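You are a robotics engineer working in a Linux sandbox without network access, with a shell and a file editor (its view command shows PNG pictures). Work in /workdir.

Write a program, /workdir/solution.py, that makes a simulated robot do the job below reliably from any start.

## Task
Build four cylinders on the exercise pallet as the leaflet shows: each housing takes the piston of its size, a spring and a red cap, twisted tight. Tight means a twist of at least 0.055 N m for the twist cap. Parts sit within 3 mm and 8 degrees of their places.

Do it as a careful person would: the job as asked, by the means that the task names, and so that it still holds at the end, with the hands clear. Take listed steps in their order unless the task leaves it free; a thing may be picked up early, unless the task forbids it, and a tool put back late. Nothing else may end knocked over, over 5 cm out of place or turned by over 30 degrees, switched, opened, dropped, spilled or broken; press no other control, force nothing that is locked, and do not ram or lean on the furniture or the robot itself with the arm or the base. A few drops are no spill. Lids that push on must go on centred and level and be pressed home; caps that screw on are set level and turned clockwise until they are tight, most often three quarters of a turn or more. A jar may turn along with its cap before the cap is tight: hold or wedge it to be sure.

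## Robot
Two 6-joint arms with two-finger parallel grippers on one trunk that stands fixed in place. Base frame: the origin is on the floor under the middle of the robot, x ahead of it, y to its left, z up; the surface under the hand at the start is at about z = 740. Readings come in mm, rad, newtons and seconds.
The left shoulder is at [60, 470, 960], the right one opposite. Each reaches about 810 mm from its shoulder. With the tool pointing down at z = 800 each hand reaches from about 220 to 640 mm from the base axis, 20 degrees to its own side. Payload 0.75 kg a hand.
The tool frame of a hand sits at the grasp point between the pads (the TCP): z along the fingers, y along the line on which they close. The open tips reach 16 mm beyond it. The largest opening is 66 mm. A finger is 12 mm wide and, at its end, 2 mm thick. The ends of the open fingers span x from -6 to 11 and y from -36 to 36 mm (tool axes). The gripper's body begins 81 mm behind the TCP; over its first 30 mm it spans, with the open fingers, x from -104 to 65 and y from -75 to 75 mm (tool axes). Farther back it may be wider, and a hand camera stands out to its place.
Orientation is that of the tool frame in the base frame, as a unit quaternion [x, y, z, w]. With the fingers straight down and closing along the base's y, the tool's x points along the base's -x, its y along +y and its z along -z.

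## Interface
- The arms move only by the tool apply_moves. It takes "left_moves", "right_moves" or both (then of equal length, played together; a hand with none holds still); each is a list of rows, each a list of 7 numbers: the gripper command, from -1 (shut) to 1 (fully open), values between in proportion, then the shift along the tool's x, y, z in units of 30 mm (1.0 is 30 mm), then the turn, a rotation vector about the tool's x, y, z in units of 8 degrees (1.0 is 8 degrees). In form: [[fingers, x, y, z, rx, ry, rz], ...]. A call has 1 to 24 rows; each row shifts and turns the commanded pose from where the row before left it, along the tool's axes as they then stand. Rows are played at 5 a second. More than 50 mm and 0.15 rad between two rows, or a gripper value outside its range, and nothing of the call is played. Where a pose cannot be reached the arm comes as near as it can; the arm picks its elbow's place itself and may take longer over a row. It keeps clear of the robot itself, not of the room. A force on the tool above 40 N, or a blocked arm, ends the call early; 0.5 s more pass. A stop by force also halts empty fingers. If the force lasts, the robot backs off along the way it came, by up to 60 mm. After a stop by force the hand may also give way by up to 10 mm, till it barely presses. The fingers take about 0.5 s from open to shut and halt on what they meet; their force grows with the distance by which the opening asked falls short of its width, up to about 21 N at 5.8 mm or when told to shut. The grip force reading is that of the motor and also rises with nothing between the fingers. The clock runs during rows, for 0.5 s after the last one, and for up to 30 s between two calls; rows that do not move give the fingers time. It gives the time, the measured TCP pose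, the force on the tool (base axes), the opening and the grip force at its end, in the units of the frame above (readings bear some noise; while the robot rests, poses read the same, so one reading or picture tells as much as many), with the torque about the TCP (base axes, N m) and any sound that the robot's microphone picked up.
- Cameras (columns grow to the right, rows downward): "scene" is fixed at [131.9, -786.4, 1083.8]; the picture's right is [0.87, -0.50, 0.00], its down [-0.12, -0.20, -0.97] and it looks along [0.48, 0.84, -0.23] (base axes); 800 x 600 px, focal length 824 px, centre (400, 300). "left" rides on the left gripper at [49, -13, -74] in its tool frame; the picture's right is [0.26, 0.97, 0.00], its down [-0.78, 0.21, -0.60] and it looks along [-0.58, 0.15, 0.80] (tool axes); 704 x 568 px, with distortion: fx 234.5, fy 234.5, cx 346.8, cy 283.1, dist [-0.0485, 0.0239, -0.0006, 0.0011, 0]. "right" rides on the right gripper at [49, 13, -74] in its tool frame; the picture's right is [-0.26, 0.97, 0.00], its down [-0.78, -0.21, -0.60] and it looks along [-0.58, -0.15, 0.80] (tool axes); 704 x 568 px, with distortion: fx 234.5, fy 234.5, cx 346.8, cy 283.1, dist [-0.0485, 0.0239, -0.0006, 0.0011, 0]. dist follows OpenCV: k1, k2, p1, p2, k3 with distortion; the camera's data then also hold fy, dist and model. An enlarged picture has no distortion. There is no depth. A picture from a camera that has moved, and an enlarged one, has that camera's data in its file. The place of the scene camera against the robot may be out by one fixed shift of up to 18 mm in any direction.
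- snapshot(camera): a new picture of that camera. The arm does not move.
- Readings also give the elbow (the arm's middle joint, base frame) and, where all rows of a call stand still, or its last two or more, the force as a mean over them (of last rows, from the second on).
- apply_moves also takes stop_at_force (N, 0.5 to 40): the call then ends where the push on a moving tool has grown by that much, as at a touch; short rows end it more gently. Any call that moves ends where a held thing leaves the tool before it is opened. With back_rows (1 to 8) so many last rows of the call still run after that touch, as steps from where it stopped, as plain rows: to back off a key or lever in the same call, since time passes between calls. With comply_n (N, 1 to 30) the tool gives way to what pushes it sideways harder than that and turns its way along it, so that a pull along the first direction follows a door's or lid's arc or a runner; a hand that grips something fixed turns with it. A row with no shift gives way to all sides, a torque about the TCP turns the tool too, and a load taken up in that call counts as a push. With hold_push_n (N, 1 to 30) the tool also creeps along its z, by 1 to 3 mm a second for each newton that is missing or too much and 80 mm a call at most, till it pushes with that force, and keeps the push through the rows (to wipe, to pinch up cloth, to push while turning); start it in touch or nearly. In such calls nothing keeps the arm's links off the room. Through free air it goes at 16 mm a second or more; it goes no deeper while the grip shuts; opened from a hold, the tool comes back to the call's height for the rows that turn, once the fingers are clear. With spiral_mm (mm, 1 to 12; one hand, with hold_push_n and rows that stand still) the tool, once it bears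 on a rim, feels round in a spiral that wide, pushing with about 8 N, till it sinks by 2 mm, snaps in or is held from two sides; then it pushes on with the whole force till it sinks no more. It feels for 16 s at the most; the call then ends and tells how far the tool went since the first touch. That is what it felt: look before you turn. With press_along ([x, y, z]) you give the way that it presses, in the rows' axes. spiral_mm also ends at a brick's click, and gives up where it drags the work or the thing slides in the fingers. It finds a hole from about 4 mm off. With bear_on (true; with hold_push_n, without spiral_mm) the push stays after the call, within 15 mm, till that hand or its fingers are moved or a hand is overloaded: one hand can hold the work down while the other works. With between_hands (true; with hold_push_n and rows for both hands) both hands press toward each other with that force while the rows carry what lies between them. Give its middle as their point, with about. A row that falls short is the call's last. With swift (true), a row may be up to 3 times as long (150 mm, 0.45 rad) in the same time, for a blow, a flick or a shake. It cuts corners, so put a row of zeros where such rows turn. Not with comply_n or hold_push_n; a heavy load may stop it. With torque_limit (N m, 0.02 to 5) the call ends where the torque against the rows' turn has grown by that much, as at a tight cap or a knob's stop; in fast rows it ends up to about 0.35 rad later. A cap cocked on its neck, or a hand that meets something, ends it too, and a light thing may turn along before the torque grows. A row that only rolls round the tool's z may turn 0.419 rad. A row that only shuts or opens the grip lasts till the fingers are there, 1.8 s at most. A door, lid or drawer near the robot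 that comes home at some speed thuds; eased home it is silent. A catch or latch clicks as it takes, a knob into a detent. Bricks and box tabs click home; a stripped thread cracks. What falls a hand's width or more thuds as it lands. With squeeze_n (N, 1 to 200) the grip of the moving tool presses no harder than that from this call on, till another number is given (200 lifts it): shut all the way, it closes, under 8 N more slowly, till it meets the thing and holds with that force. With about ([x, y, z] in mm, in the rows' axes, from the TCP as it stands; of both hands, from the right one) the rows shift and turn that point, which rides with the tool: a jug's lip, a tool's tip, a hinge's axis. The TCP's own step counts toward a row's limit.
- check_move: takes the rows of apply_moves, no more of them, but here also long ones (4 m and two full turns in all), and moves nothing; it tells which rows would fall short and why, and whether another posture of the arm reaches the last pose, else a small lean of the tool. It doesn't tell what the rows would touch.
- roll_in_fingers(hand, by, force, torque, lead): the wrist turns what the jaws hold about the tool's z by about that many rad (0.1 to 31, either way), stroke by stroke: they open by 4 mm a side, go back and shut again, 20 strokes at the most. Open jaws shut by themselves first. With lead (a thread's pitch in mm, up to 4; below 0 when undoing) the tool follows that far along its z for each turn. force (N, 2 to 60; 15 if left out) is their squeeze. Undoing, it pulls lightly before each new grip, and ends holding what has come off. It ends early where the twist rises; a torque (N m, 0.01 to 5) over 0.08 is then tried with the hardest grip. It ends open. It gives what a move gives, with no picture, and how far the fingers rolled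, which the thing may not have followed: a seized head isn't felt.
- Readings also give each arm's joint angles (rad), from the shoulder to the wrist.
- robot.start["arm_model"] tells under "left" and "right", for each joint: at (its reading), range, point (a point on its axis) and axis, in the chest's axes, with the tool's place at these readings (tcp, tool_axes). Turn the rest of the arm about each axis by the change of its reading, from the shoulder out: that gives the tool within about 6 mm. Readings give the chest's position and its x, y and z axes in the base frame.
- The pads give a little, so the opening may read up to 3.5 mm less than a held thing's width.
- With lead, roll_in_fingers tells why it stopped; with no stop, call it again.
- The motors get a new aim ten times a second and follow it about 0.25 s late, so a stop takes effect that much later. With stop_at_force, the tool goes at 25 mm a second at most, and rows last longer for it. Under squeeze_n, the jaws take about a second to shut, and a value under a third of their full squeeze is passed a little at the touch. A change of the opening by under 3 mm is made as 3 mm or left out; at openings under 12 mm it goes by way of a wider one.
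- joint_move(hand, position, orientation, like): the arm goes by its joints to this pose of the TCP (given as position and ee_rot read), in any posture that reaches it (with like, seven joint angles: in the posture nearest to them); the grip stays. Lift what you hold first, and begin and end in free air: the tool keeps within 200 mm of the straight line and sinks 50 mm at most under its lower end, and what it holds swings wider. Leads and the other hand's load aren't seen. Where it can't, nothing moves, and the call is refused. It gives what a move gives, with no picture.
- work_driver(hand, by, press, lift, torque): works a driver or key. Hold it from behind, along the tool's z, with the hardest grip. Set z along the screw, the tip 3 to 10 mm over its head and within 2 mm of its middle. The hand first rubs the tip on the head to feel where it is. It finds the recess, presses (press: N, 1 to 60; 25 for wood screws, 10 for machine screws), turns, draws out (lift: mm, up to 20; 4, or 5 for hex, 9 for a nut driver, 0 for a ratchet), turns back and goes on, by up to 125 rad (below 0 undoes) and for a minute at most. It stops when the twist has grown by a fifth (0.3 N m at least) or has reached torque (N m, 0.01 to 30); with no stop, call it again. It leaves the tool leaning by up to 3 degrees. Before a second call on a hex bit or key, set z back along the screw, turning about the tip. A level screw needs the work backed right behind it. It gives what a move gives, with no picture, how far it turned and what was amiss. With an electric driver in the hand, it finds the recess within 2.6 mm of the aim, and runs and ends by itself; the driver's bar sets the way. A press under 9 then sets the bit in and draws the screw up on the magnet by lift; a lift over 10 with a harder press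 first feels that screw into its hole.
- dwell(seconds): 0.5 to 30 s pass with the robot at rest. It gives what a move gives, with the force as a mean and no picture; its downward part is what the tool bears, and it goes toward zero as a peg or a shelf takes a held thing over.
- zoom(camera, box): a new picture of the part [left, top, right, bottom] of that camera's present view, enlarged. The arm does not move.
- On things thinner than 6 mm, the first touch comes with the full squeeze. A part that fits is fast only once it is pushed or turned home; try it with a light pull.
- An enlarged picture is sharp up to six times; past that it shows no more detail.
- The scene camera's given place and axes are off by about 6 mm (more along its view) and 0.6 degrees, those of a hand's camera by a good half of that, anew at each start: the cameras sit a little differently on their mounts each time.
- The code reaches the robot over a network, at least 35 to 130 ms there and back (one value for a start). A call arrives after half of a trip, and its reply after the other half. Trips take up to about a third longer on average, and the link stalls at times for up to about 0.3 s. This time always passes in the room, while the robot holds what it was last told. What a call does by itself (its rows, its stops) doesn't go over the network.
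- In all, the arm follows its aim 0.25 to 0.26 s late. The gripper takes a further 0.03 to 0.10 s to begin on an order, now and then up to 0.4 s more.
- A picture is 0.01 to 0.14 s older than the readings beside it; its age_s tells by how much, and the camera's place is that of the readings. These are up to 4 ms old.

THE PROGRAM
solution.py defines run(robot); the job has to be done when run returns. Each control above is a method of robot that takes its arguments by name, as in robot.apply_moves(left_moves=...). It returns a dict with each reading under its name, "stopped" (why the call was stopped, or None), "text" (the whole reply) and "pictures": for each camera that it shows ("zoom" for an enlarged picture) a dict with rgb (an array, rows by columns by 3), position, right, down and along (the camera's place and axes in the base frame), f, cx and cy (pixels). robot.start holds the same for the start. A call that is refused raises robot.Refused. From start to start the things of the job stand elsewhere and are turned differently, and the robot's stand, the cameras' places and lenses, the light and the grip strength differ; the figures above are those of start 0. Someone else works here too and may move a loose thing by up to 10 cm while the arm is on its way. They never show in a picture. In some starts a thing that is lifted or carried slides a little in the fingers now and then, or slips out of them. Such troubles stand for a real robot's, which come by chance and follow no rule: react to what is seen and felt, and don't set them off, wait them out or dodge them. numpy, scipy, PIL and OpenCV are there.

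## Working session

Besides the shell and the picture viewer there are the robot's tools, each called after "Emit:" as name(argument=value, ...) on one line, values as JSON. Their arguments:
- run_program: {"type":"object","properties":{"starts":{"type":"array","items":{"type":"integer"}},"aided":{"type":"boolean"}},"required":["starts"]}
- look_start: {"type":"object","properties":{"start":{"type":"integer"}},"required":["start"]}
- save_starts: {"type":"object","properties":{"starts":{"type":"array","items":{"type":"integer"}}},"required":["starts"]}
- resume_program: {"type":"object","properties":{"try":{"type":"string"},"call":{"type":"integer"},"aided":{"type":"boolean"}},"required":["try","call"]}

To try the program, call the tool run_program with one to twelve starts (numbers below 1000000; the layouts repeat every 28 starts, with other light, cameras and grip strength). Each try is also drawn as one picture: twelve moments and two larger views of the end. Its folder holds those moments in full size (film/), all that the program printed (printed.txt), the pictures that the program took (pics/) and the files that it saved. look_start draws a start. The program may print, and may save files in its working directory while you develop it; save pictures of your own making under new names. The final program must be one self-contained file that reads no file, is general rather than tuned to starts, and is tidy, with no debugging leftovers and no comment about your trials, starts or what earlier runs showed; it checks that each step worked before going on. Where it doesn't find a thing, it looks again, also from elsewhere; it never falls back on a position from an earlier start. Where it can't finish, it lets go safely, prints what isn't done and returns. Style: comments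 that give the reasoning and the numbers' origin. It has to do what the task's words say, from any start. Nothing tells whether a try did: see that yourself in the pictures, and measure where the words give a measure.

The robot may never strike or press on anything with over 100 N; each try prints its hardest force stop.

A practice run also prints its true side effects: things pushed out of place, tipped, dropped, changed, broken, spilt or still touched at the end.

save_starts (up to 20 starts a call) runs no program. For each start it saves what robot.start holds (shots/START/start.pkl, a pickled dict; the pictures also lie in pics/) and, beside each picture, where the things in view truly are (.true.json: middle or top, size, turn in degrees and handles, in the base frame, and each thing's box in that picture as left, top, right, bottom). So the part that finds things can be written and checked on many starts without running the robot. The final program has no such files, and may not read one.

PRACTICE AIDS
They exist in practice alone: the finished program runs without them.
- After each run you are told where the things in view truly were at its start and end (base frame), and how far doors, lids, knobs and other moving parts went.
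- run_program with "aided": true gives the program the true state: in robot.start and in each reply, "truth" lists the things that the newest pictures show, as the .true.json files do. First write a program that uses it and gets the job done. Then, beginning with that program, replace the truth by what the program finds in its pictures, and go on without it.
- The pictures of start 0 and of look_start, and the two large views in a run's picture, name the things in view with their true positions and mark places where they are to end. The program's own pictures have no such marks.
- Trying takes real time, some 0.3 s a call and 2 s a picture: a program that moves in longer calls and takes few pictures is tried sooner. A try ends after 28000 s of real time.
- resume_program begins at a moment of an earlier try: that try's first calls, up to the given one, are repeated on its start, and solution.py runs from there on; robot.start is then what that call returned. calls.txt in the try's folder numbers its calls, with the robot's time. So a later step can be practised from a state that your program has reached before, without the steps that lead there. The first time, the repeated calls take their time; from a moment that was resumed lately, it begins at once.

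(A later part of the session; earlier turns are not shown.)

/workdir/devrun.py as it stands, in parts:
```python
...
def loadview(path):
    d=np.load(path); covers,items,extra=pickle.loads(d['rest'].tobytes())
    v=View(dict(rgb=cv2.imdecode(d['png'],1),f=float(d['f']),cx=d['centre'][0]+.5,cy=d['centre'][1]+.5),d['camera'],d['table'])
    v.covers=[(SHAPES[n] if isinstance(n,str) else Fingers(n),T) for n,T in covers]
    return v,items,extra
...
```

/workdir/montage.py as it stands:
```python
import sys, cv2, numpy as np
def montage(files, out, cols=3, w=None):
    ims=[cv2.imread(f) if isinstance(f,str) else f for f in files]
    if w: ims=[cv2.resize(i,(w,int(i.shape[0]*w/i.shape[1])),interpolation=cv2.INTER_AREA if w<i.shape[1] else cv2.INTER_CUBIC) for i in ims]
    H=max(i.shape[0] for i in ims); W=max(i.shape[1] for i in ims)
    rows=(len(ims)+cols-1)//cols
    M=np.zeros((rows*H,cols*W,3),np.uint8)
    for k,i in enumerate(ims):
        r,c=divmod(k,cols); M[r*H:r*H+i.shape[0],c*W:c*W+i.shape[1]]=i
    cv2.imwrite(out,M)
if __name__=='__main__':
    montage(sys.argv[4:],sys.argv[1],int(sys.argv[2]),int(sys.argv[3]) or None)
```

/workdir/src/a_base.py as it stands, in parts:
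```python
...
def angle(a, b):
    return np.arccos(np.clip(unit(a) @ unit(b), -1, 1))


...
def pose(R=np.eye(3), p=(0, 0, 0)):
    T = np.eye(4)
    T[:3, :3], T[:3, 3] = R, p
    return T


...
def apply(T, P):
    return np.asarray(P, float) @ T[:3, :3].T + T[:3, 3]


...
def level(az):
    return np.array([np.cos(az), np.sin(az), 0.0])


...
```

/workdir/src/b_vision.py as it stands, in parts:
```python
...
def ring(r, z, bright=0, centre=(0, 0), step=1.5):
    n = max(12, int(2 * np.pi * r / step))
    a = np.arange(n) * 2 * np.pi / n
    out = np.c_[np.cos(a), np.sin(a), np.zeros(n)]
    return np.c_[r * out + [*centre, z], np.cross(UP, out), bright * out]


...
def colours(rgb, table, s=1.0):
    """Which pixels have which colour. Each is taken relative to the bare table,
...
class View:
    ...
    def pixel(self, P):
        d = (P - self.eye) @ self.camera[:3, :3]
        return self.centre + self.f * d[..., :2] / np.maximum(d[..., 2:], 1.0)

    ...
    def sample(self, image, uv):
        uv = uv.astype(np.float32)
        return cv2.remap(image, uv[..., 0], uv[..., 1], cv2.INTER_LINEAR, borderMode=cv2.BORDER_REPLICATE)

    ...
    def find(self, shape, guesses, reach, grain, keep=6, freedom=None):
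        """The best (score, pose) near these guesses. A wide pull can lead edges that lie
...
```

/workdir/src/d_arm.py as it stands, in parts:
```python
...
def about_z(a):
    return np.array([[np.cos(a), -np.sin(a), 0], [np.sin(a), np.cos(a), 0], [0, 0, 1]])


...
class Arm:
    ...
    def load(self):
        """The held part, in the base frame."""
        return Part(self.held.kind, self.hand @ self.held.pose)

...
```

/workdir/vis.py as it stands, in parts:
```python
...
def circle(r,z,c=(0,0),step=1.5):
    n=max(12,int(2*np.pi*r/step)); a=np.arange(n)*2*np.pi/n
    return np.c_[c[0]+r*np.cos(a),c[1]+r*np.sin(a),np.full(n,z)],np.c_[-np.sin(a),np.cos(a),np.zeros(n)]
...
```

```bash
cd /workdir && cat src/f_finding.py devrun.py; cat mk.py crop.py t64.py x1.py L.sh sm.sh ed.py
```

```text
from e_room import *  # DEV
# ---------------------------------------------------------------- finding parts


def disc(r):
    a = np.arange(-int(r), int(r) + 1)
    return (np.hypot(*np.meshgrid(a, a)) <= r).astype(np.uint8)


def mean_in(mask, r):
    return cv2.filter2D(mask.astype(np.float32), -1, disc(r) / disc(r).sum())


class Ground:
    """A picture laid flat at the height of its middle, a cell to the mm."""

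    def __init__(self, view, middle, half):
        steps = np.arange(-half, half + 1.0)
        self.points = middle + np.stack(np.meshgrid(steps, steps, [0], indexing="ij"), -1)[:, :, 0]
        self.seen = view.shows(self.points.reshape(-1, 3)).reshape(len(steps), -1)
        blur = 0.3 * view.f / view.depth(middle)
        self.rgb = view.sample(cv2.GaussianBlur(view.rgb, (0, 0), blur), view.pixel(self.points))
        self.seen &= self.rgb.any(-1)  # the corners that undistorting leaves empty
        self.colour = colours(self.rgb, view.table)

    def shows(self, p, r):
        """Whether all within r of p is in the picture."""
        near = norm(self.points - p, axis=-1) < r
        return near.sum() > 3 * r * r and self.seen[near].all()

    def spots(self, kind):
        """Patches of the kind's colour and size as (score, point), the clearest first."""
        colour = self.colour
        if kind is SPRING:  # the ground shows through it: it is only darker than what is round it
            light = colour["light"].astype(np.float32)
            mask = cv2.morphologyEx(light, cv2.MORPH_CLOSE, disc(11)) - light > 0.22
            mask &= mean_in(colour["blue"] | colour["green"] | colour["brass"] | colour["red"], 3) < 0.1
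        else:
            mask = colour[kind.shape.colour]
        mask, r = mask & self.seen, kind.spot
        near, far = 1.3 * r + 6, 1.3 * r + 12
        around = (mean_in(mask, far) * far ** 2 - mean_in(mask, near) * near ** 2) / (far ** 2 - near ** 2)
        score = cv2.GaussianBlur(mean_in(mask, r) - around, (0, 0), 2)
        peaks = (score == cv2.dilate(score, disc(r + 5))) & (score > 0.3) & (mean_in(self.seen, r + 4) > 0.97)
        return sorted(zip(score[peaks], self.points[peaks]), key=SCORE, reverse=True)

    def gaps(self):
        """For each cell, how far it is from the board or anything else on the table."""
        taken = (mean_in(self.seen & ~self.colour["table"], 1.5) > 0.6).astype(np.uint8)
        return cv2.distanceTransform(1 - taken, cv2.DIST_L2, 3).clip(0, 30) - cv2.distanceTransform(taken, cv2.DIST_L2, 3).clip(0, 30)


def sight(view, kind, T, reach, tilts, depth):
    """Fit a part within reach mm of pose T, and depth mm nearer or farther."""
    guesses = tipped(T, kind.middle, tilts)
    if kind is SPRING:
        guesses = [G @ pose(about_z(k * np.pi / 3)) for G in guesses for k in range(6)]
    return view.find(kind.shape, view.at_depths(guesses, kind.middle, (-depth, 0, depth)), reach, kind.grain)


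def identify(view, kind, p):
    """Fit a part at a spot, however it rests. The first fit may have got only
    the widest part of its outline right, so tilts round that one are tried too."""
    def worth(fit):  # a bare disc also fits upside down
        return fit[0] * (kind is SPRING or fit[1][2, 2] > -0.7)

    first = max((sight(view, kind, pose(p=p - kind.middle), 10, [tilt], 7) for tilt in kind.tilts), key=worth)
    if kind is SPRING or first[0] < 0.25:
        return first
    return max(first, sight(view, kind, first[1], 5, ((0, 1), (6, 6), (12, 12), (18, 18)), 3), key=worth)


def tinted(view, kind, T):
    """The share of the part's body, at pose T, that has its colour in the picture."""
    if kind is SPRING:
        return 1.0
    P = apply(T, np.concatenate([ring(0.8 * r, z, step=r / 3)[:, :3] for r, z0, z1 in kind.hull for z in np.arange(z0 + 1, z1, 3)]))
    return colours(view.sample(view.rgb, view.pixel(P)[None]), view.table, 0.7)[kind.shape.colour].mean()


def wire_across(view, kind, T):
    """Whether a spring's wire runs across the rod of the piston at pose T. Down a bare rod
    the colour only fades; behind a wire it drops to nothing and comes back by half or more."""
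    toward = np.arctan2(*(view.eye - T[:3, 3])[1::-1])
    P = np.array([[T[:3, 3] + 4.27 * level(toward + a) + z * UP for a in (-0.4, 0, 0.4)] for z in np.arange(23.4, 8, -0.25)])
    P = P[view.shows(P[:, 1])]
    if len(P) < 10:
        return False
    red, _, blue = np.log((view.sample(view.rgb, view.pixel(P)).mean(1) + 6) / (view.table + 6)).T
    tint = blue - red if kind is BLUE else red - blue
    sides = np.minimum(np.maximum.accumulate(tint), np.maximum.accumulate(tint[::-1])[::-1])
    return (sides - tint).max() > 0.3 * tint.max() > 0.1


def settled(part, eye, trust):
    """What stands on a flat surface is quite upright, and what lies on the table rests on it: a few
    degrees are the fit's error, and so is a distance from the eye that is more than trust mm out."""
    axis, height = part.pose[:3, 2], part.lowest - TABLE
    if abs(axis[2]) > np.cos(5 * DEG):
        part.pose = turned(part.pose, swing(axis, UP * np.sign(axis[2])), part.middle)
    elif height < 4:
        ray = eye - part.middle
        part.pose = shifted(part.pose, ray / ray[2] * (np.clip(height, -trust, trust) - height))
    return part
# dev harness
import sys; sys.path.insert(0,'/workdir/src')
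import pickle,os,glob,json,time,traceback
import a_base
from i_job import *
import c_parts
TIMES=[]
SHAPES={**{k.name:k.shape for k in KINDS},**{k.name+' bulk':k.bulk for k in KINDS},'pallet':PALLET,'blue end':ROD_ENDS[BLUE],'brass end':ROD_ENDS[BRASS]}
a_base.NAMES.update({id(S):n for n,S in SHAPES.items()})
KIND={k.name:k for k in KINDS}
def loadview(path):
    d=np.load(path); covers,items,extra=pickle.loads(d['rest'].tobytes())
    v=View(dict(rgb=cv2.imdecode(d['png'],1),f=float(d['f']),cx=d['centre'][0]+.5,cy=d['centre'][1]+.5),d['camera'],d['table'])
    v.covers=[(SHAPES[n] if isinstance(n,str) else Fingers(n),T) for n,T in covers]
    return v,items,extra
class Counted:
    def __init__(s,robot,n=0): s.__dict__.update(r=robot,n=n,start=robot.start,Refused=robot.Refused)
    def __getattr__(s,name):
        if name.startswith('__'): raise AttributeError(name)
        def f(**k):
            if s.n>LIMIT[0]: raise Stop()
            s.n+=1; t=time.time(); r=getattr(s.r,name)(**k); rows=len(k.get('left_moves',k.get('right_moves',[])))
            TIMES.append((name,rows,time.time()-t,len(r.get('pictures',{}))))
            if r.get('stopped'): note('STOPPED',r['stopped'])
            if 'truth' in r and name=='zoom': TRUTH[0]=r['truth']
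            if r.get('sound'): note('SOUND',r['sound'])
            return r
        return f
    def __getstate__(s): return {'n':s.n}
    def __setstate__(s,d): s.__dict__.update(d)
TRUTH=[None]
_note=a_base.note
def true_line(near):
    T=TRUTH[0]
    if T is None: return ''
    things=T['things'] if isinstance(T,dict) else T
    D={t['name'].split()[-1]:t for t in things if norm(np.array(t['centre'][:2])-near[:2])<30}
    s=' '.join(f"{k}{np.array(t['centre'][:2],int)} t{t['tilt']} z{np.array(t['foot_top_z'],int)}" for k,t in D.items() if k in('cap','housing'))
    return s+(' yaw %d REL %d'%(D['housing']['yaw'],(D['cap']['yaw']-D['housing']['yaw'])%360) if 'cap' in D and 'housing' in D else '')
_look=Arm.look
def look(arm,point=None,half=None):
    v=_look(arm,point,half)
    if point is not None and TRUTH[0] is not None and 800<point[2]<830:
        s=true_line(np.array(point))
        if 'REL' in s: note('      TRUE',s)
    return v
Arm.look=look
class Stop(BaseException): pass
class Pk(pickle.Pickler):
    def persistent_id(s,o): return o.name if isinstance(o,Kind) else None
class Un(pickle.Unpickler):
    def find_class(s,m,n): return super().find_class('i_job' if n=='Part' else m,n)
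    def persistent_load(s,n): return [k for k in KINDS if k.name==n][0]
STOP=[None]; LIMIT=[10**6]; BUDGET=[170]; T0=time.time()
def checkpoint(job,name):
    rb=job.arms[0].robot
    for a in job.arms: a.reply={k:v for k,v in a.reply.items() if k!='pictures'}
    with open(f"ck_{name.replace(' ','_')}.pkl",'wb') as f: Pk(f).dump(job)
    note('=====',name,'t',int(job.arm.reply['time_s']),'real',int(time.time()-T0))
    LIMIT[0]=rb.n+BUDGET[0]
    if STOP[0] and name.startswith(STOP[0]): raise Stop()
Job.checkpoint=checkpoint
def load(path):
    return Un(open(path if path.startswith('/') else '/workdir/runs/'+path,'rb')).load()
def start_no(): return int(os.getcwd().split('start')[-1].split('_')[0])
def main(robot,resume=None,stop=None,work=None):
    STOP[0]=stop
    if resume:
        job=load(resume); rb=job.arms[0].robot; rb.__dict__.update(r=robot,start=robot.start,Refused=robot.Refused)
    else:
        rb=Counted(robot); job=Job(rb)
    a_base.ROBOT[0]=rb
    try:
        (work or Job.work)(job); job.leave(); job.report(); print('DONE')
    except Stop: print('stop')
    except Exception:
        e=traceback.format_exc(); note(e); print(e[-200:])
    for n in {t[0] for t in TIMES}: note(n,len([t for t in TIMES if t[0]==n]),'rows',sum(t[1] for t in TIMES if t[0]==n),'time',sum(t[2] for t in TIMES if t[0]==n))
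    note('cpu',time.process_time())
    print('calls',rb.n,'real',int(time.time()-T0))
import cv2,numpy as np,sys,glob
ims=[]; W=int(sys.argv[1]); C=1600//W
for a in sys.argv[2:]:
    r,n=a.split(':'); f=glob.glob('runs/%s*/x%04d_*.jpg'%(r,int(n)))[0]
    im=cv2.imread(f); im=(255*(im/255.)**.7).astype(np.uint8); im=cv2.resize(im,(W,W*568//704),interpolation=cv2.INTER_AREA); cv2.putText(im,r[-3:]+f.split('/')[-1][1:-4],(5,18),0,.55,(255,255,255),2); ims.append(im)
while len(ims)%C and len(ims)>C: ims.append(0*ims[0])
cv2.imwrite('v/m.png',np.vstack([np.hstack(ims[i:i+C]) for i in range(0,len(ims),C)]))
import sys
from dv import *
ims=[]
for a in sys.argv[1:]:
    r,n=a.split(':'); f=glob.glob('runs/%s*/x%04d_*.npz'%(r,int(n)))[0]
    v,items,extra=loadview(f); n,T=items[0]; p=T[:3,3]+UP*(20 if 'hous' in n else 0); c=v.pixel(p); h=24*v.f/v.depth(p); size=400;k=size/(2*h)
    M=np.array([[k,0,size/2-k*c[0]],[0,k,size/2-k*c[1]]])
    im=cv2.warpAffine((255*(v.rgb/255.)**.6).astype(np.uint8)[:,:,::-1].copy(),M,(size,size),flags=cv2.INTER_CUBIC)
    for u in v.outline(SHAPES[n],T)[1][::3]: cv2.circle(im,tuple(np.round(M@[*u,1]).astype(int)),1,(255,0,255),-1)
    cv2.putText(im,a[-7:]+os.path.basename(f)[5:-4],(5,18),0,.55,(255,255,255),2); ims.append(im)
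montage(ims,'v/m.png',min(4,len(ims)))
import re,glob,sys
for f in sum((sorted(glob.glob(f'runs/{r}_*/log.txt')) for r in sys.argv[2:]),[]):
    low=[];step=None
    for l in open(f):
        if '=====' in l: w=l.split(); step=w[2]; pocket=w[3][0]+w[4][0]
        if ' held ' in l and 'pitch' in l: pitch=l.split('pitch')[1].split()[0][:2]
        if ' lower ' in l: low.append(','.join('%.1f'%float(x) for x in re.findall(r'-?\d+\.\d*',l.split('lower')[1])))
        if '  down ' in l and low:
            if step==sys.argv[1]: print(f[14:17],l.split()[0],pocket,pitch,' '.join(low))
            low=[]
from devrun import *
def work(job):
    LIMIT[0]=10**6
    pocket='near right'; job.room.tried=[]
    job.take(job.seek(CAP),pocket); arm=job.arm; room=job.room
    kind=CAP; floor0=room.floor(pocket); az=way_in(room,arm,kind,arm.held.pose,pocket)[1]
    way,bearing=arm.slant(floor0),arm.bearing(floor0); axes=about_z(bearing)
    job.travel(arm,carrying(arm.held.pose,floor0+UP*28-22*way,az,0,bearing)); job.measure_held(arm); floor=job.see_housing(arm,pocket,arm.load)
    for x,y in [(-4,0),(-3,0),(-2,0),(-1.3,0),(4,0),(3,0),(2,0),(1.3,0),(0,2),(0,-2),(0,1),(0,-1),(-.6,0),(.6,0),(0,0)]:
        H=carrying(arm.held.pose,floor+axes@[x,y,27.5],az,0,bearing)
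        arm.home_in(H,way,(.6,.6,1.2),arm.held.pose[:3,3]); lag=arm.lag; tr=[]
        for _ in range(9):
            arm.shift(axes@[.15,0,-1.5]); f=(arm.load.pose[:3,3]-floor)@axes; tr.append('%.1f/%.1f'%(f[2],arm.lag-lag))
            if arm.lag-lag>4.5 or f[2]<21.5: break
        job.measure_held(arm); f=(arm.load.pose[:3,3]-floor)@axes
        note('PROBE',x,y,f,'tilt',arm.load.pose[:2,2]@axes[:2,:2]/DEG,' '.join(tr))
        arm.rise(16); job.measure_held(arm)
    raise Stop()
#!/bin/bash
# L.sh RUN_startS from to [drop-regex]
echo "## $1"; awk -v a=$2 -v b=$3 '{n=substr($1,2)+0; if(n>=a&&n<=b)print}' /workdir/runs/$1/log.txt | grep -v "travel\|recognise [a-z ]* 0\.[0-4]\|home \[\|${4:-zzzz}" | cut -c1-${5:-140} | tr -s ' '
#!/bin/bash
for d in /workdir/runs/${1}_*; do echo "## $(basename $d) $(grep '=====' $d/log.txt | tail -1) $(grep cpu $d/log.txt | cut -d' ' -f2-)"; grep "MISHAP\|STOPPED\|SOUND\|GONE\|astray\|False\|Error\|Unfinished\|spare -\|LAG\|set down" $d/log.txt | cut -c1-${2:-110} | uniq -f1 | head -${3:-14}; grep GAIN $d/log.txt | cut -d' ' -f4- | tr '\n' '|'; echo; done
def sub(p,*pairs):
    p='/workdir/src/'+p; s=open(p).read()
    for a,b in pairs:
        assert s.count(a)==1,(p,a,s.count(a))
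        s=s.replace(a,b)
    open(p,'w').write(s)
def block(p,start,end,new):
    p='/workdir/src/'+p; s=open(p).read(); assert s.count(start)==1,(p,start,s.count(start)); i=s.index(start); j=s.index(end,i) if end else len(s)
    open(p,'w').write(s[:i]+new+s[j:])
```

```bash
cd /workdir && cat dv.py; cat build.py; grep -H "seated? black spring\|seated? b[a-z]* piston" runs/05[01]_*/log.txt | sed 's/runs.//; s/.log.txt:/ /' | awk '{print $4,$5,$6}' | sort | uniq -c; grep -H "seated? black spring False" runs/05[01]_*/log.txt | sed 's/runs.//; s/.log.txt:/ /' | cut -c1-120; df -h /workdir | tail -1
```

```text
from devrun import *
from montage import montage
def overlay(v,S,T,size=560,mask=False,label=''):
    s,T2=v.refine(S,T,(2,)); P,uv,n,miss,w=v.last
    c=(uv.min(0)+uv.max(0))/2; h=max(np.ptp(uv,axis=0).max()*.62,50); k=size/(2*h)
    M=np.array([[k,0,size/2-k*c[0]],[0,k,size/2-k*c[1]]])
    rgb=(255*(v.rgb/255.)**.7).astype(np.uint8)
    if mask and S.colour: rgb=np.where(v.beside(S.colour)[...,None]>0,rgb,rgb//2+np.array([0,50,60],np.uint8))
    im=cv2.warpAffine(rgb[:,:,::-1].copy(),M,(size,size),flags=cv2.INTER_CUBIC)
    for u,ww in zip(uv,w): cv2.circle(im,tuple(np.round(M@[*u,1]).astype(int)),2,(0,int(255*ww),int(255*(1-ww))),-1)
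    cv2.putText(im,'%s %.2f n%d'%(label,s,len(w)),(5,18),0,.55,(255,255,255),2)
    return im
import re,glob
out=['''"""Builds four cylinders on the exercise pallet: housings, pistons, springs, then caps twisted tight.

The arms are soft and their readings are degrees off, so the program first calibrates each arm and its
camera on the pallet. It finds parts by colour, fits their outlines in enlarged pictures, and measures
each again before it grasps it, in the fingers, and in its place. Lengths are in mm, in the base frame.
"""
''']
for f in sorted(glob.glob('/workdir/src/[a-z]_*.py')):
    s=re.sub(r'# DEV-BEGIN.*?# DEV-END\n','',open(f).read(),flags=re.S)
    s=''.join(l for l in s.splitlines(True) if not l.rstrip().endswith('# DEV'))
    s=s.replace('#FINAL ','').replace(' as mishap:',':')
    out.append(s.strip('\n')+'\n')
open('/workdir/final.py','w').write(out[0]+'\n\n'.join(out[1:]))
     10 black spring False
     50 black spring True
     46 blue piston True
     16 brass piston True
050_start203 #393  seated? black spring False 0.68 [-0.2 -0.1 -0.2] tilt 0.00
051_start236 #423  seated? black spring False 0.68 [-0.3  0.1 -0.2] tilt 0.00
051_start236 #426  seated? black spring False 0.68 [-0.1 -0.  -0.2] tilt 0.00
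051_start236 #474  seated? black spring False 0.52 [-0.5  0.5 -0.3] tilt 0.00
051_start236 #477  seated? black spring False 0.46 [ 0.   0.1 -0. ] tilt 0.00
051_start236 #502  seated? black spring False 0.56 [ 0.1  0.1 -0.5] tilt 0.00
051_start236 #505  seated? black spring False 0.47 [-0.1  0.1  0. ] tilt 0.00
051_start236 #530  seated? black spring False 0.60 [-0.1  0.1 -0.3] tilt 0.00
051_start236 #533  seated? black spring False 0.46 [-0.1  0.   0.2] tilt 0.00
051_start246 #414  seated? black spring False 0.67 [-0.7 -0.1 -1.3] tilt 0.00
/dev/vda        252G  8.7G   73G  11% /
```

```bash
cd /workdir && cat > t71.py <<'E'
from dv import *
import re
def ringtest(view,T,z=23.4-2.95):
    a=np.arange(0,360,5)*DEG; r=np.arange(4.6,8.6,.15); out=np.c_[np.cos(a),np.sin(a),0*a]
    P=T[:3,3]+z*UP+out[:,None]*r[:,None]
    return P
rows=[]
for f in sorted(glob.glob('runs/05[01]_*/log.txt')):
    for l in open(f):
        m=re.match(r'#(\d+) +seated\? (\w+ \w+) (\w+)',l)
        if m and m[2].split()[1] in('spring','piston'):
            g=os.path.dirname(f)+'/x%04d_seated.npz'%int(m[1])
            if os.path.exists(g): rows.append((g,m[2],m[3]))
pickle.dump(rows,open('t71.pkl','wb'))
res=[]
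for g,name,ok in rows:
    v,items,seat=loadview(g); n,T=items[0]; rod=BLUE if 'blue' in n else BRASS
    H=GREEN if rod is BLUE else SILVER
    foot=T[:3,3]-UP*rod.seat
    v.covers+=[(H.shape,pose(p=foot)),(rod.shape,T)]
    G=[pose(about_z(k*np.pi/4),foot+UP*SPRING.seat) for k in range(8)]
    s,S=v.find(SPRING.shape,G,2.5,.3,freedom=3)
    res.append((name,ok,s,g[5:17]+g[-16:-11],S[:3,3]-foot-UP*SPRING.seat,len(v.last[0])))
for nm in('black spring','blue piston','brass piston'):
    R=sorted([r for r in res if r[0]==nm],key=lambda r:r[2]); print(nm,' '.join('%.2f'%r[2] for r in R))
for r in res:
    if r[1]=='False' or (r[0]=='black spring' and r[2]<.45): print(r)
E
OMP_NUM_THREADS=1 python3 t71.py
```

```text
black spring 0.28 0.28 0.28 0.29 0.29 0.30 0.30 0.31 0.31 0.31 0.31 0.32 0.32 0.32 0.32 0.32 0.32 0.33 0.33 0.33 0.34 0.34 0.34 0.34 0.34 0.35 0.35 0.35 0.35 0.35 0.35 0.35 0.35 0.36 0.36 0.36 0.36 0.36 0.36 0.36 0.36 0.37 0.37 0.37 0.37 0.37 0.37 0.38 0.38 0.38 0.39 0.40 0.40 0.40 0.41 0.41 0.42 0.42 0.43 0.44
blue piston 0.12 0.15 0.15 0.15 0.15 0.15 0.15 0.15 0.15 0.16 0.16 0.17 0.17 0.17 0.17 0.18 0.18 0.18 0.18 0.18 0.18 0.18 0.19 0.19 0.19 0.19 0.19 0.19 0.20 0.20 0.20 0.20 0.21 0.21 0.21 0.22 0.22 0.23 0.23 0.24 0.24 0.24 0.24 0.25 0.25 0.26
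brass piston 0.24 0.25 0.25 0.25 0.25 0.26 0.26 0.26 0.27 0.27 0.27 0.27 0.30 0.31 0.31 0.34
('black spring', 'True', np.float64(0.4046240524705003), '050_start197x0420', array([ 2.4, -2.6, -0.9]), 75)
('black spring', 'True', np.float64(0.3777376972048786), '050_start197x0448', array([ 7.6,  5.7, -6.4]), 92)
('black spring', 'True', np.float64(0.3070504095821075), '050_start197x0475', array([-0.5, -0.3,  2.7]), 59)
('black spring', 'True', np.float64(0.35042918586071087), '050_start197x0503', array([ 0.6, -0.4,  1.8]), 124)
('black spring', 'True', np.float64(0.37388096629154505), '050_start202x0531', array([-0.1, -0.7,  1.6]), 66)
('black spring', 'True', np.float64(0.3223238980295833), '050_start202x0578', array([-4.1,  0.7,  7.3]), 117)
('black spring', 'True', np.float64(0.34880825628251555), '050_start202x0620', array([-1.5, -0.9,  1.8]), 96)
('black spring', 'False', np.float64(0.4095546231792078), '050_start203x0393', array([-0.2,  0.1,  2.6]), 82)
('black spring', 'True', np.float64(0.4082518040069911), '050_start203x0396', array([-2.8,  1.4,  5.8]), 109)
('black spring', 'True', np.float64(0.3618291620146386), '050_start203x0425', array([-0.8, -0.9,  0.9]), 60)
('black spring', 'True', np.float64(0.27931261148809466), '050_start203x0474', array([-3.4, -1.8,  7.1]), 94)
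('black spring', 'True', np.float64(0.3502167071131096), '050_start203x0504', array([-1. ,  0.6,  2.9]), 105)
('black spring', 'True', np.float64(0.35752348227959063), '050_start210x0434', array([0.4, 0.4, 2. ]), 75)
('black spring', 'True', np.float64(0.35223748122784004), '050_start210x0466', array([-2.1, -0. ,  2.6]), 96)
('black spring', 'True', np.float64(0.3449197927948944), '050_start210x0495', array([-1.7, -0.2,  3.6]), 108)
('black spring', 'True', np.float64(0.3367819575488889), '050_start210x0536', array([1.1, 2. , 1.4]), 76)
('black spring', 'True', np.float64(0.4007274787723315), '051_start225x0341', array([ 0.2, -1.5,  1.2]), 76)
('black spring', 'True', np.float64(0.3724100981281043), '051_start225x0371', array([-1.3,  0.6,  3.4]), 98)
('black spring', 'True', np.float64(0.3523038765703599), '051_start225x0404', array([0.4, 0.8, 3.1]), 94)
('black spring', 'True', np.float64(0.3530485316355434), '051_start225x0436', array([0.5, 2.1, 0.7]), 112)
('black spring', 'True', np.float64(0.3987692031535346), '051_start230x0412', array([ 0.3, -1.7,  1.7]), 78)
('black spring', 'True', np.float64(0.36287259941280586), '051_start230x0462', array([-0.5, -0.5,  3.2]), 108)
('black spring', 'True', np.float64(0.33668585188402084), '051_start230x0522', array([ 2. , -0.7,  2.8]), 90)
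('black spring', 'True', np.float64(0.352558817423702), '051_start230x0552', array([ 3. ,  4. , -2.7]), 120)
('black spring', 'True', np.float64(0.4421122286720113), '051_start231x0452', array([ 0.7, -1.7,  0.7]), 81)
('black spring', 'True', np.float64(0.3057515009155679), '051_start231x0484', array([-4.5, -4.4,  7.8]), 63)
('black spring', 'True', np.float64(0.42071983063615787), '051_start231x0537', array([-0.5,  1.2,  2.1]), 102)
('black spring', 'True', np.float64(0.3297512472125769), '051_start231x0564', array([-1.8, -2.1,  5.4]), 119)
('black spring', 'True', np.float64(0.32155421987675725), '051_start232x0361', array([ 1.4, -2.3,  0.3]), 58)
('black spring', 'True', np.float64(0.3735498618917336), '051_start232x0404', array([ 2. ,  0.3, -2.3]), 93)
('black spring', 'True', np.float64(0.3074829923961884), '051_start232x0431', array([ 4. ,  2.3, -2.8]), 107)
('black spring', 'True', np.float64(0.3587351981436462), '051_start232x0471', array([ 3.3,  3.9, -3.6]), 143)
('black spring', 'False', np.float64(0.3881099943878793), '051_start236x0423', array([ 0.9, -1.1,  0.9]), 82)
('black spring', 'False', np.float64(0.432865611021892), '051_start236x0426', array([-0.3, -0.2,  0. ]), 82)
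('black spring', 'False', np.float64(0.31753958052583514), '051_start236x0474', array([-0.7, -1.4,  3.2]), 65)
('black spring', 'False', np.float64(0.3261518774727087), '051_start236x0477', array([-1.6,  2. ,  5.2]), 79)
('black spring', 'False', np.float64(0.3761423820866671), '051_start236x0502', array([ 2.7, -3.3, -1.7]), 78)
('black spring', 'False', np.float64(0.32390463280602777), '051_start236x0505', array([ 0.3, -0.7,  4.3]), 84)
('black spring', 'False', np.float64(0.38308150539347713), '051_start236x0530', array([-0.3, -0.4,  2.4]), 78)
('black spring', 'False', np.float64(0.32402813194884783), '051_start236x0533', array([ 2.2, -2. , -2.4]), 58)
('black spring', 'True', np.float64(0.36057703701289423), '051_start238x0366', array([ 3.3, -0.6, -1.7]), 83)
('black spring', 'True', np.float64(0.32969598451438004), '051_start238x0413', array([ 1.4,  1.5, -1. ]), 59)
('black spring', 'True', np.float64(0.35537519690915265), '051_start238x0443', array([-0.3,  0.8,  2.1]), 92)
('black spring', 'True', np.float64(0.3209902563516321), '051_start238x0488', array([-3.9, -1.1,  6.6]), 116)
('black spring', 'True', np.float64(0.36643167127841225), '051_start240x0412', array([-3.5,  2.2,  8.1]), 29)
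('black spring', 'True', np.float64(0.3426226980854569), '051_start240x0442', array([-5.3, -1.8,  7.3]), 88)
('black spring', 'True', np.float64(0.35658118045952564), '051_start240x0471', array([-0.5,  0.8,  2.3]), 116)
('black spring', 'True', np.float64(0.371706828457029), '051_start240x0538', array([ 3.7,  1.8, -2.6]), 68)
('black spring', 'True', np.float64(0.35177734173451947), '051_start243x0365', array([ 1. , -1.1,  0.8]), 54)
('black spring', 'True', np.float64(0.29925670058126136), '051_start243x0398', array([ 2.1, -0.3, -1.7]), 101)
('black spring', 'True', np.float64(0.2934829772870586), '051_start243x0425', array([ 0.3, -1.1,  1.7]), 104)
('black spring', 'True', np.float64(0.29815715529372433), '051_start243x0453', array([ 4.6,  4.4, -6.4]), 101)
('black spring', 'True', np.float64(0.36992681171277314), '051_start246x0355', array([ 0.1, -0.7,  1.6]), 74)
('black spring', 'True', np.float64(0.2821583864777656), '051_start246x0384', array([-0.5, -1.6,  4.4]), 83)
('black spring', 'False', np.float64(0.2909610787096599), '051_start246x0414', array([1.7, 0.5, 0.5]), 86)
('black spring', 'True', np.float64(0.28277567929132), '051_start246x0472', array([-0.4, -0.2,  4.6]), 103)
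('black spring', 'True', np.float64(0.42109455908005533), '051_start247x0362', array([0.3, 1.4, 2. ]), 59)
('black spring', 'True', np.float64(0.31280687514021066), '051_start247x0394', array([-2.3, -0.4,  3.9]), 81)
('black spring', 'True', np.float64(0.33842855419688767), '051_start247x0424', array([-0.7, -1.6,  4.4]), 106)
('black spring', 'True', np.float64(0.36163175360642513), '051_start247x0468', array([ 0.2,  0.3, -3.2]), 114)
```

```bash
cd /workdir && cat montage.py; cat > t72.py <<'E'
from dv import *
rows=pickle.load(open('t71.pkl','rb'))
def flat(g,z):
    v,items,seat=loadview(g); n,T=items[0]; rod=BLUE if 'blue' in n else BRASS
    c=T[:3,3]+UP*(z-rod.seat); az=np.arctan2(*(v.eye-c)[1::-1]); s=np.arange(-13,13,.13)
    P=c+s[:,None,None]*level(az)+s[None,:,None]*level(az+np.pi/2)
    im=(255*(v.sample(v.rgb,v.pixel(P))/255.)**.6).astype(np.uint8)[:,:,::-1].copy()
    for a in np.arange(0,360,30)*DEG: cv2.circle(im,(int(100+6.55/.13*np.cos(a)),int(100+6.55/.13*np.sin(a))),1,(255,0,255),-1)
    cv2.putText(im,g[14:17]+g[-16:-11]+' %d'%(angle(v.eye-c,UP)/DEG),(2,12),0,.4,(255,255,255),1)
    return im
S=[r for r in rows if 'spring' in r[1]]; Pp=[r for r in rows if 'piston' in r[1]]
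sel=S[::2]+[r for r in S if '236/x0474' in r[0] or '246/x0472' in r[0]]+Pp[::8]
montage([flat(r[0],23.4) for r in sel],'v/m.png',8)
E
OMP_NUM_THREADS=1 python3 t72.py
```

```text
import sys, cv2, numpy as np
def montage(files, out, cols=3, w=None):
    ims=[cv2.imread(f) if isinstance(f,str) else f for f in files]
    if w: ims=[cv2.resize(i,(w,int(i.shape[0]*w/i.shape[1])),interpolation=cv2.INTER_AREA if w<i.shape[1] else cv2.INTER_CUBIC) for i in ims]
    H=max(i.shape[0] for i in ims); W=max(i.shape[1] for i in ims)
    rows=(len(ims)+cols-1)//cols
    M=np.zeros((rows*H,cols*W,3),np.uint8)
    for k,i in enumerate(ims):
        r,c=divmod(k,cols); M[r*H:r*H+i.shape[0],c*W:c*W+i.shape[1]]=i
    cv2.imwrite(out,M)
if __name__=='__main__':
    montage(sys.argv[4:],sys.argv[1],int(sys.argv[2]),int(sys.argv[3]) or None)
```

View /workdir/v/m.png

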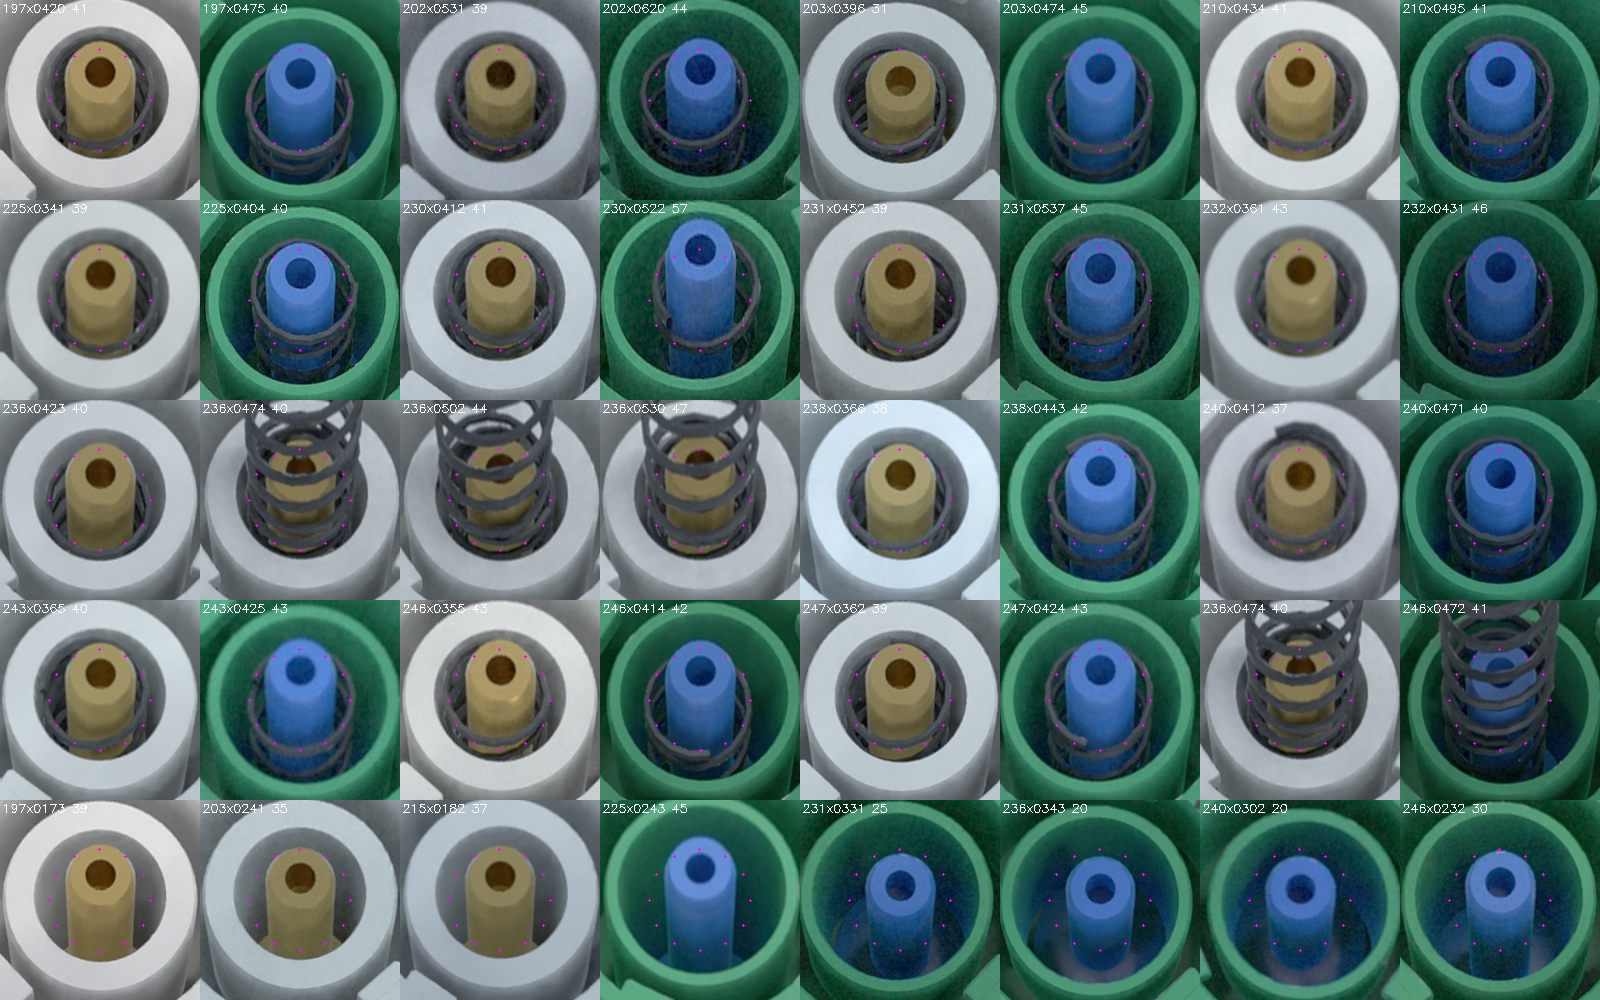

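```bash
cd /workdir && cat > t73.py <<'E'
from dv import *
rows=pickle.load(open('t71.pkl','rb'))
def measures(g):
    v,items,seat=loadview(g); n,T=items[0]; rod=BLUE if 'blue' in n else BRASS
    c=T[:3,3]+UP*20.5; az=np.arctan2(*(v.eye-c)[1::-1])
    # lines across, beside the rod
    s=np.arange(4.7,7.7,.15)
    P=np.array([c+a*level(az)+side*s[:,None]*level(az+np.pi/2) for a in np.arange(-2.5,2.6,.5) for side in(1,-1)])
    g_=v.sample(v.smooth,v.pixel(P))/np.sqrt(v.table+8)
    bend=norm(g_[:,8:]+g_[:,:-8]-2*g_[:,4:-4],axis=-1).max(1)
    Q=apply(T,ring(2.9,24.4,step=.3)[:,:3]); rgb=v.sample(v.rgb,v.pixel(Q)[None])
    t=colours(rgb,v.table,.7)[rod.shape.colour].mean()
    return np.median(bend),t,rod.name[:4]
R=[(r[1],*measures(r[0]),r[0][14:17]+r[0][-16:-11]) for r in rows]
for nm in('spring','piston'):
  for rod in('blue','bras'):
    S=[r for r in R if nm in r[0] and r[3]==rod]
    print(nm,rod,' '.join('%.2f'%x for x in sorted(r[1] for r in S)))
print([(r[4],round(r[2],2)) for r in R if r[2]<1])
E
OMP_NUM_THREADS=1 python3 t73.py
```

```text
spring blue 0.29 0.32 0.36 0.36 0.40 0.40 0.41 0.41 0.41 0.42 0.42 0.43 0.43 0.44 0.46 0.47 0.48 0.53 0.54 0.56 0.59 0.60 0.62 0.63 0.63 0.63 0.63 0.65 0.67 0.67 0.67 0.68 0.68 0.70 0.70 0.70 0.72 0.73
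spring bras 0.21 0.22 0.25 0.29 0.30 0.31 0.32 0.32 0.39 0.39 0.39 0.40 0.40 0.41 0.42 0.42 0.43 0.45 0.46 0.47 0.57 0.57
piston blue 0.06 0.06 0.08 0.09 0.09 0.09 0.09 0.09 0.09 0.09 0.09 0.09 0.10 0.10 0.10 0.10 0.11 0.11 0.11 0.11 0.11 0.11 0.11 0.11 0.11 0.11 0.11 0.12 0.12 0.12 0.12 0.12 0.12 0.12 0.12 0.12 0.12 0.12 0.12 0.12 0.13 0.14 0.14 0.16 0.17 0.20
piston bras 0.05 0.06 0.06 0.07 0.07 0.07 0.07 0.07 0.07 0.08 0.08 0.09 0.09 0.09 0.10 0.10
[('236x0474', np.float64(0.58)), ('236x0477', np.float64(0.32)), ('236x0502', np.float64(0.72)), ('236x0505', np.float64(0.27)), ('236x0530', np.float64(0.78)), ('236x0533', np.float64(0.42)), ('246x0472', np.float64(0.9))]
```

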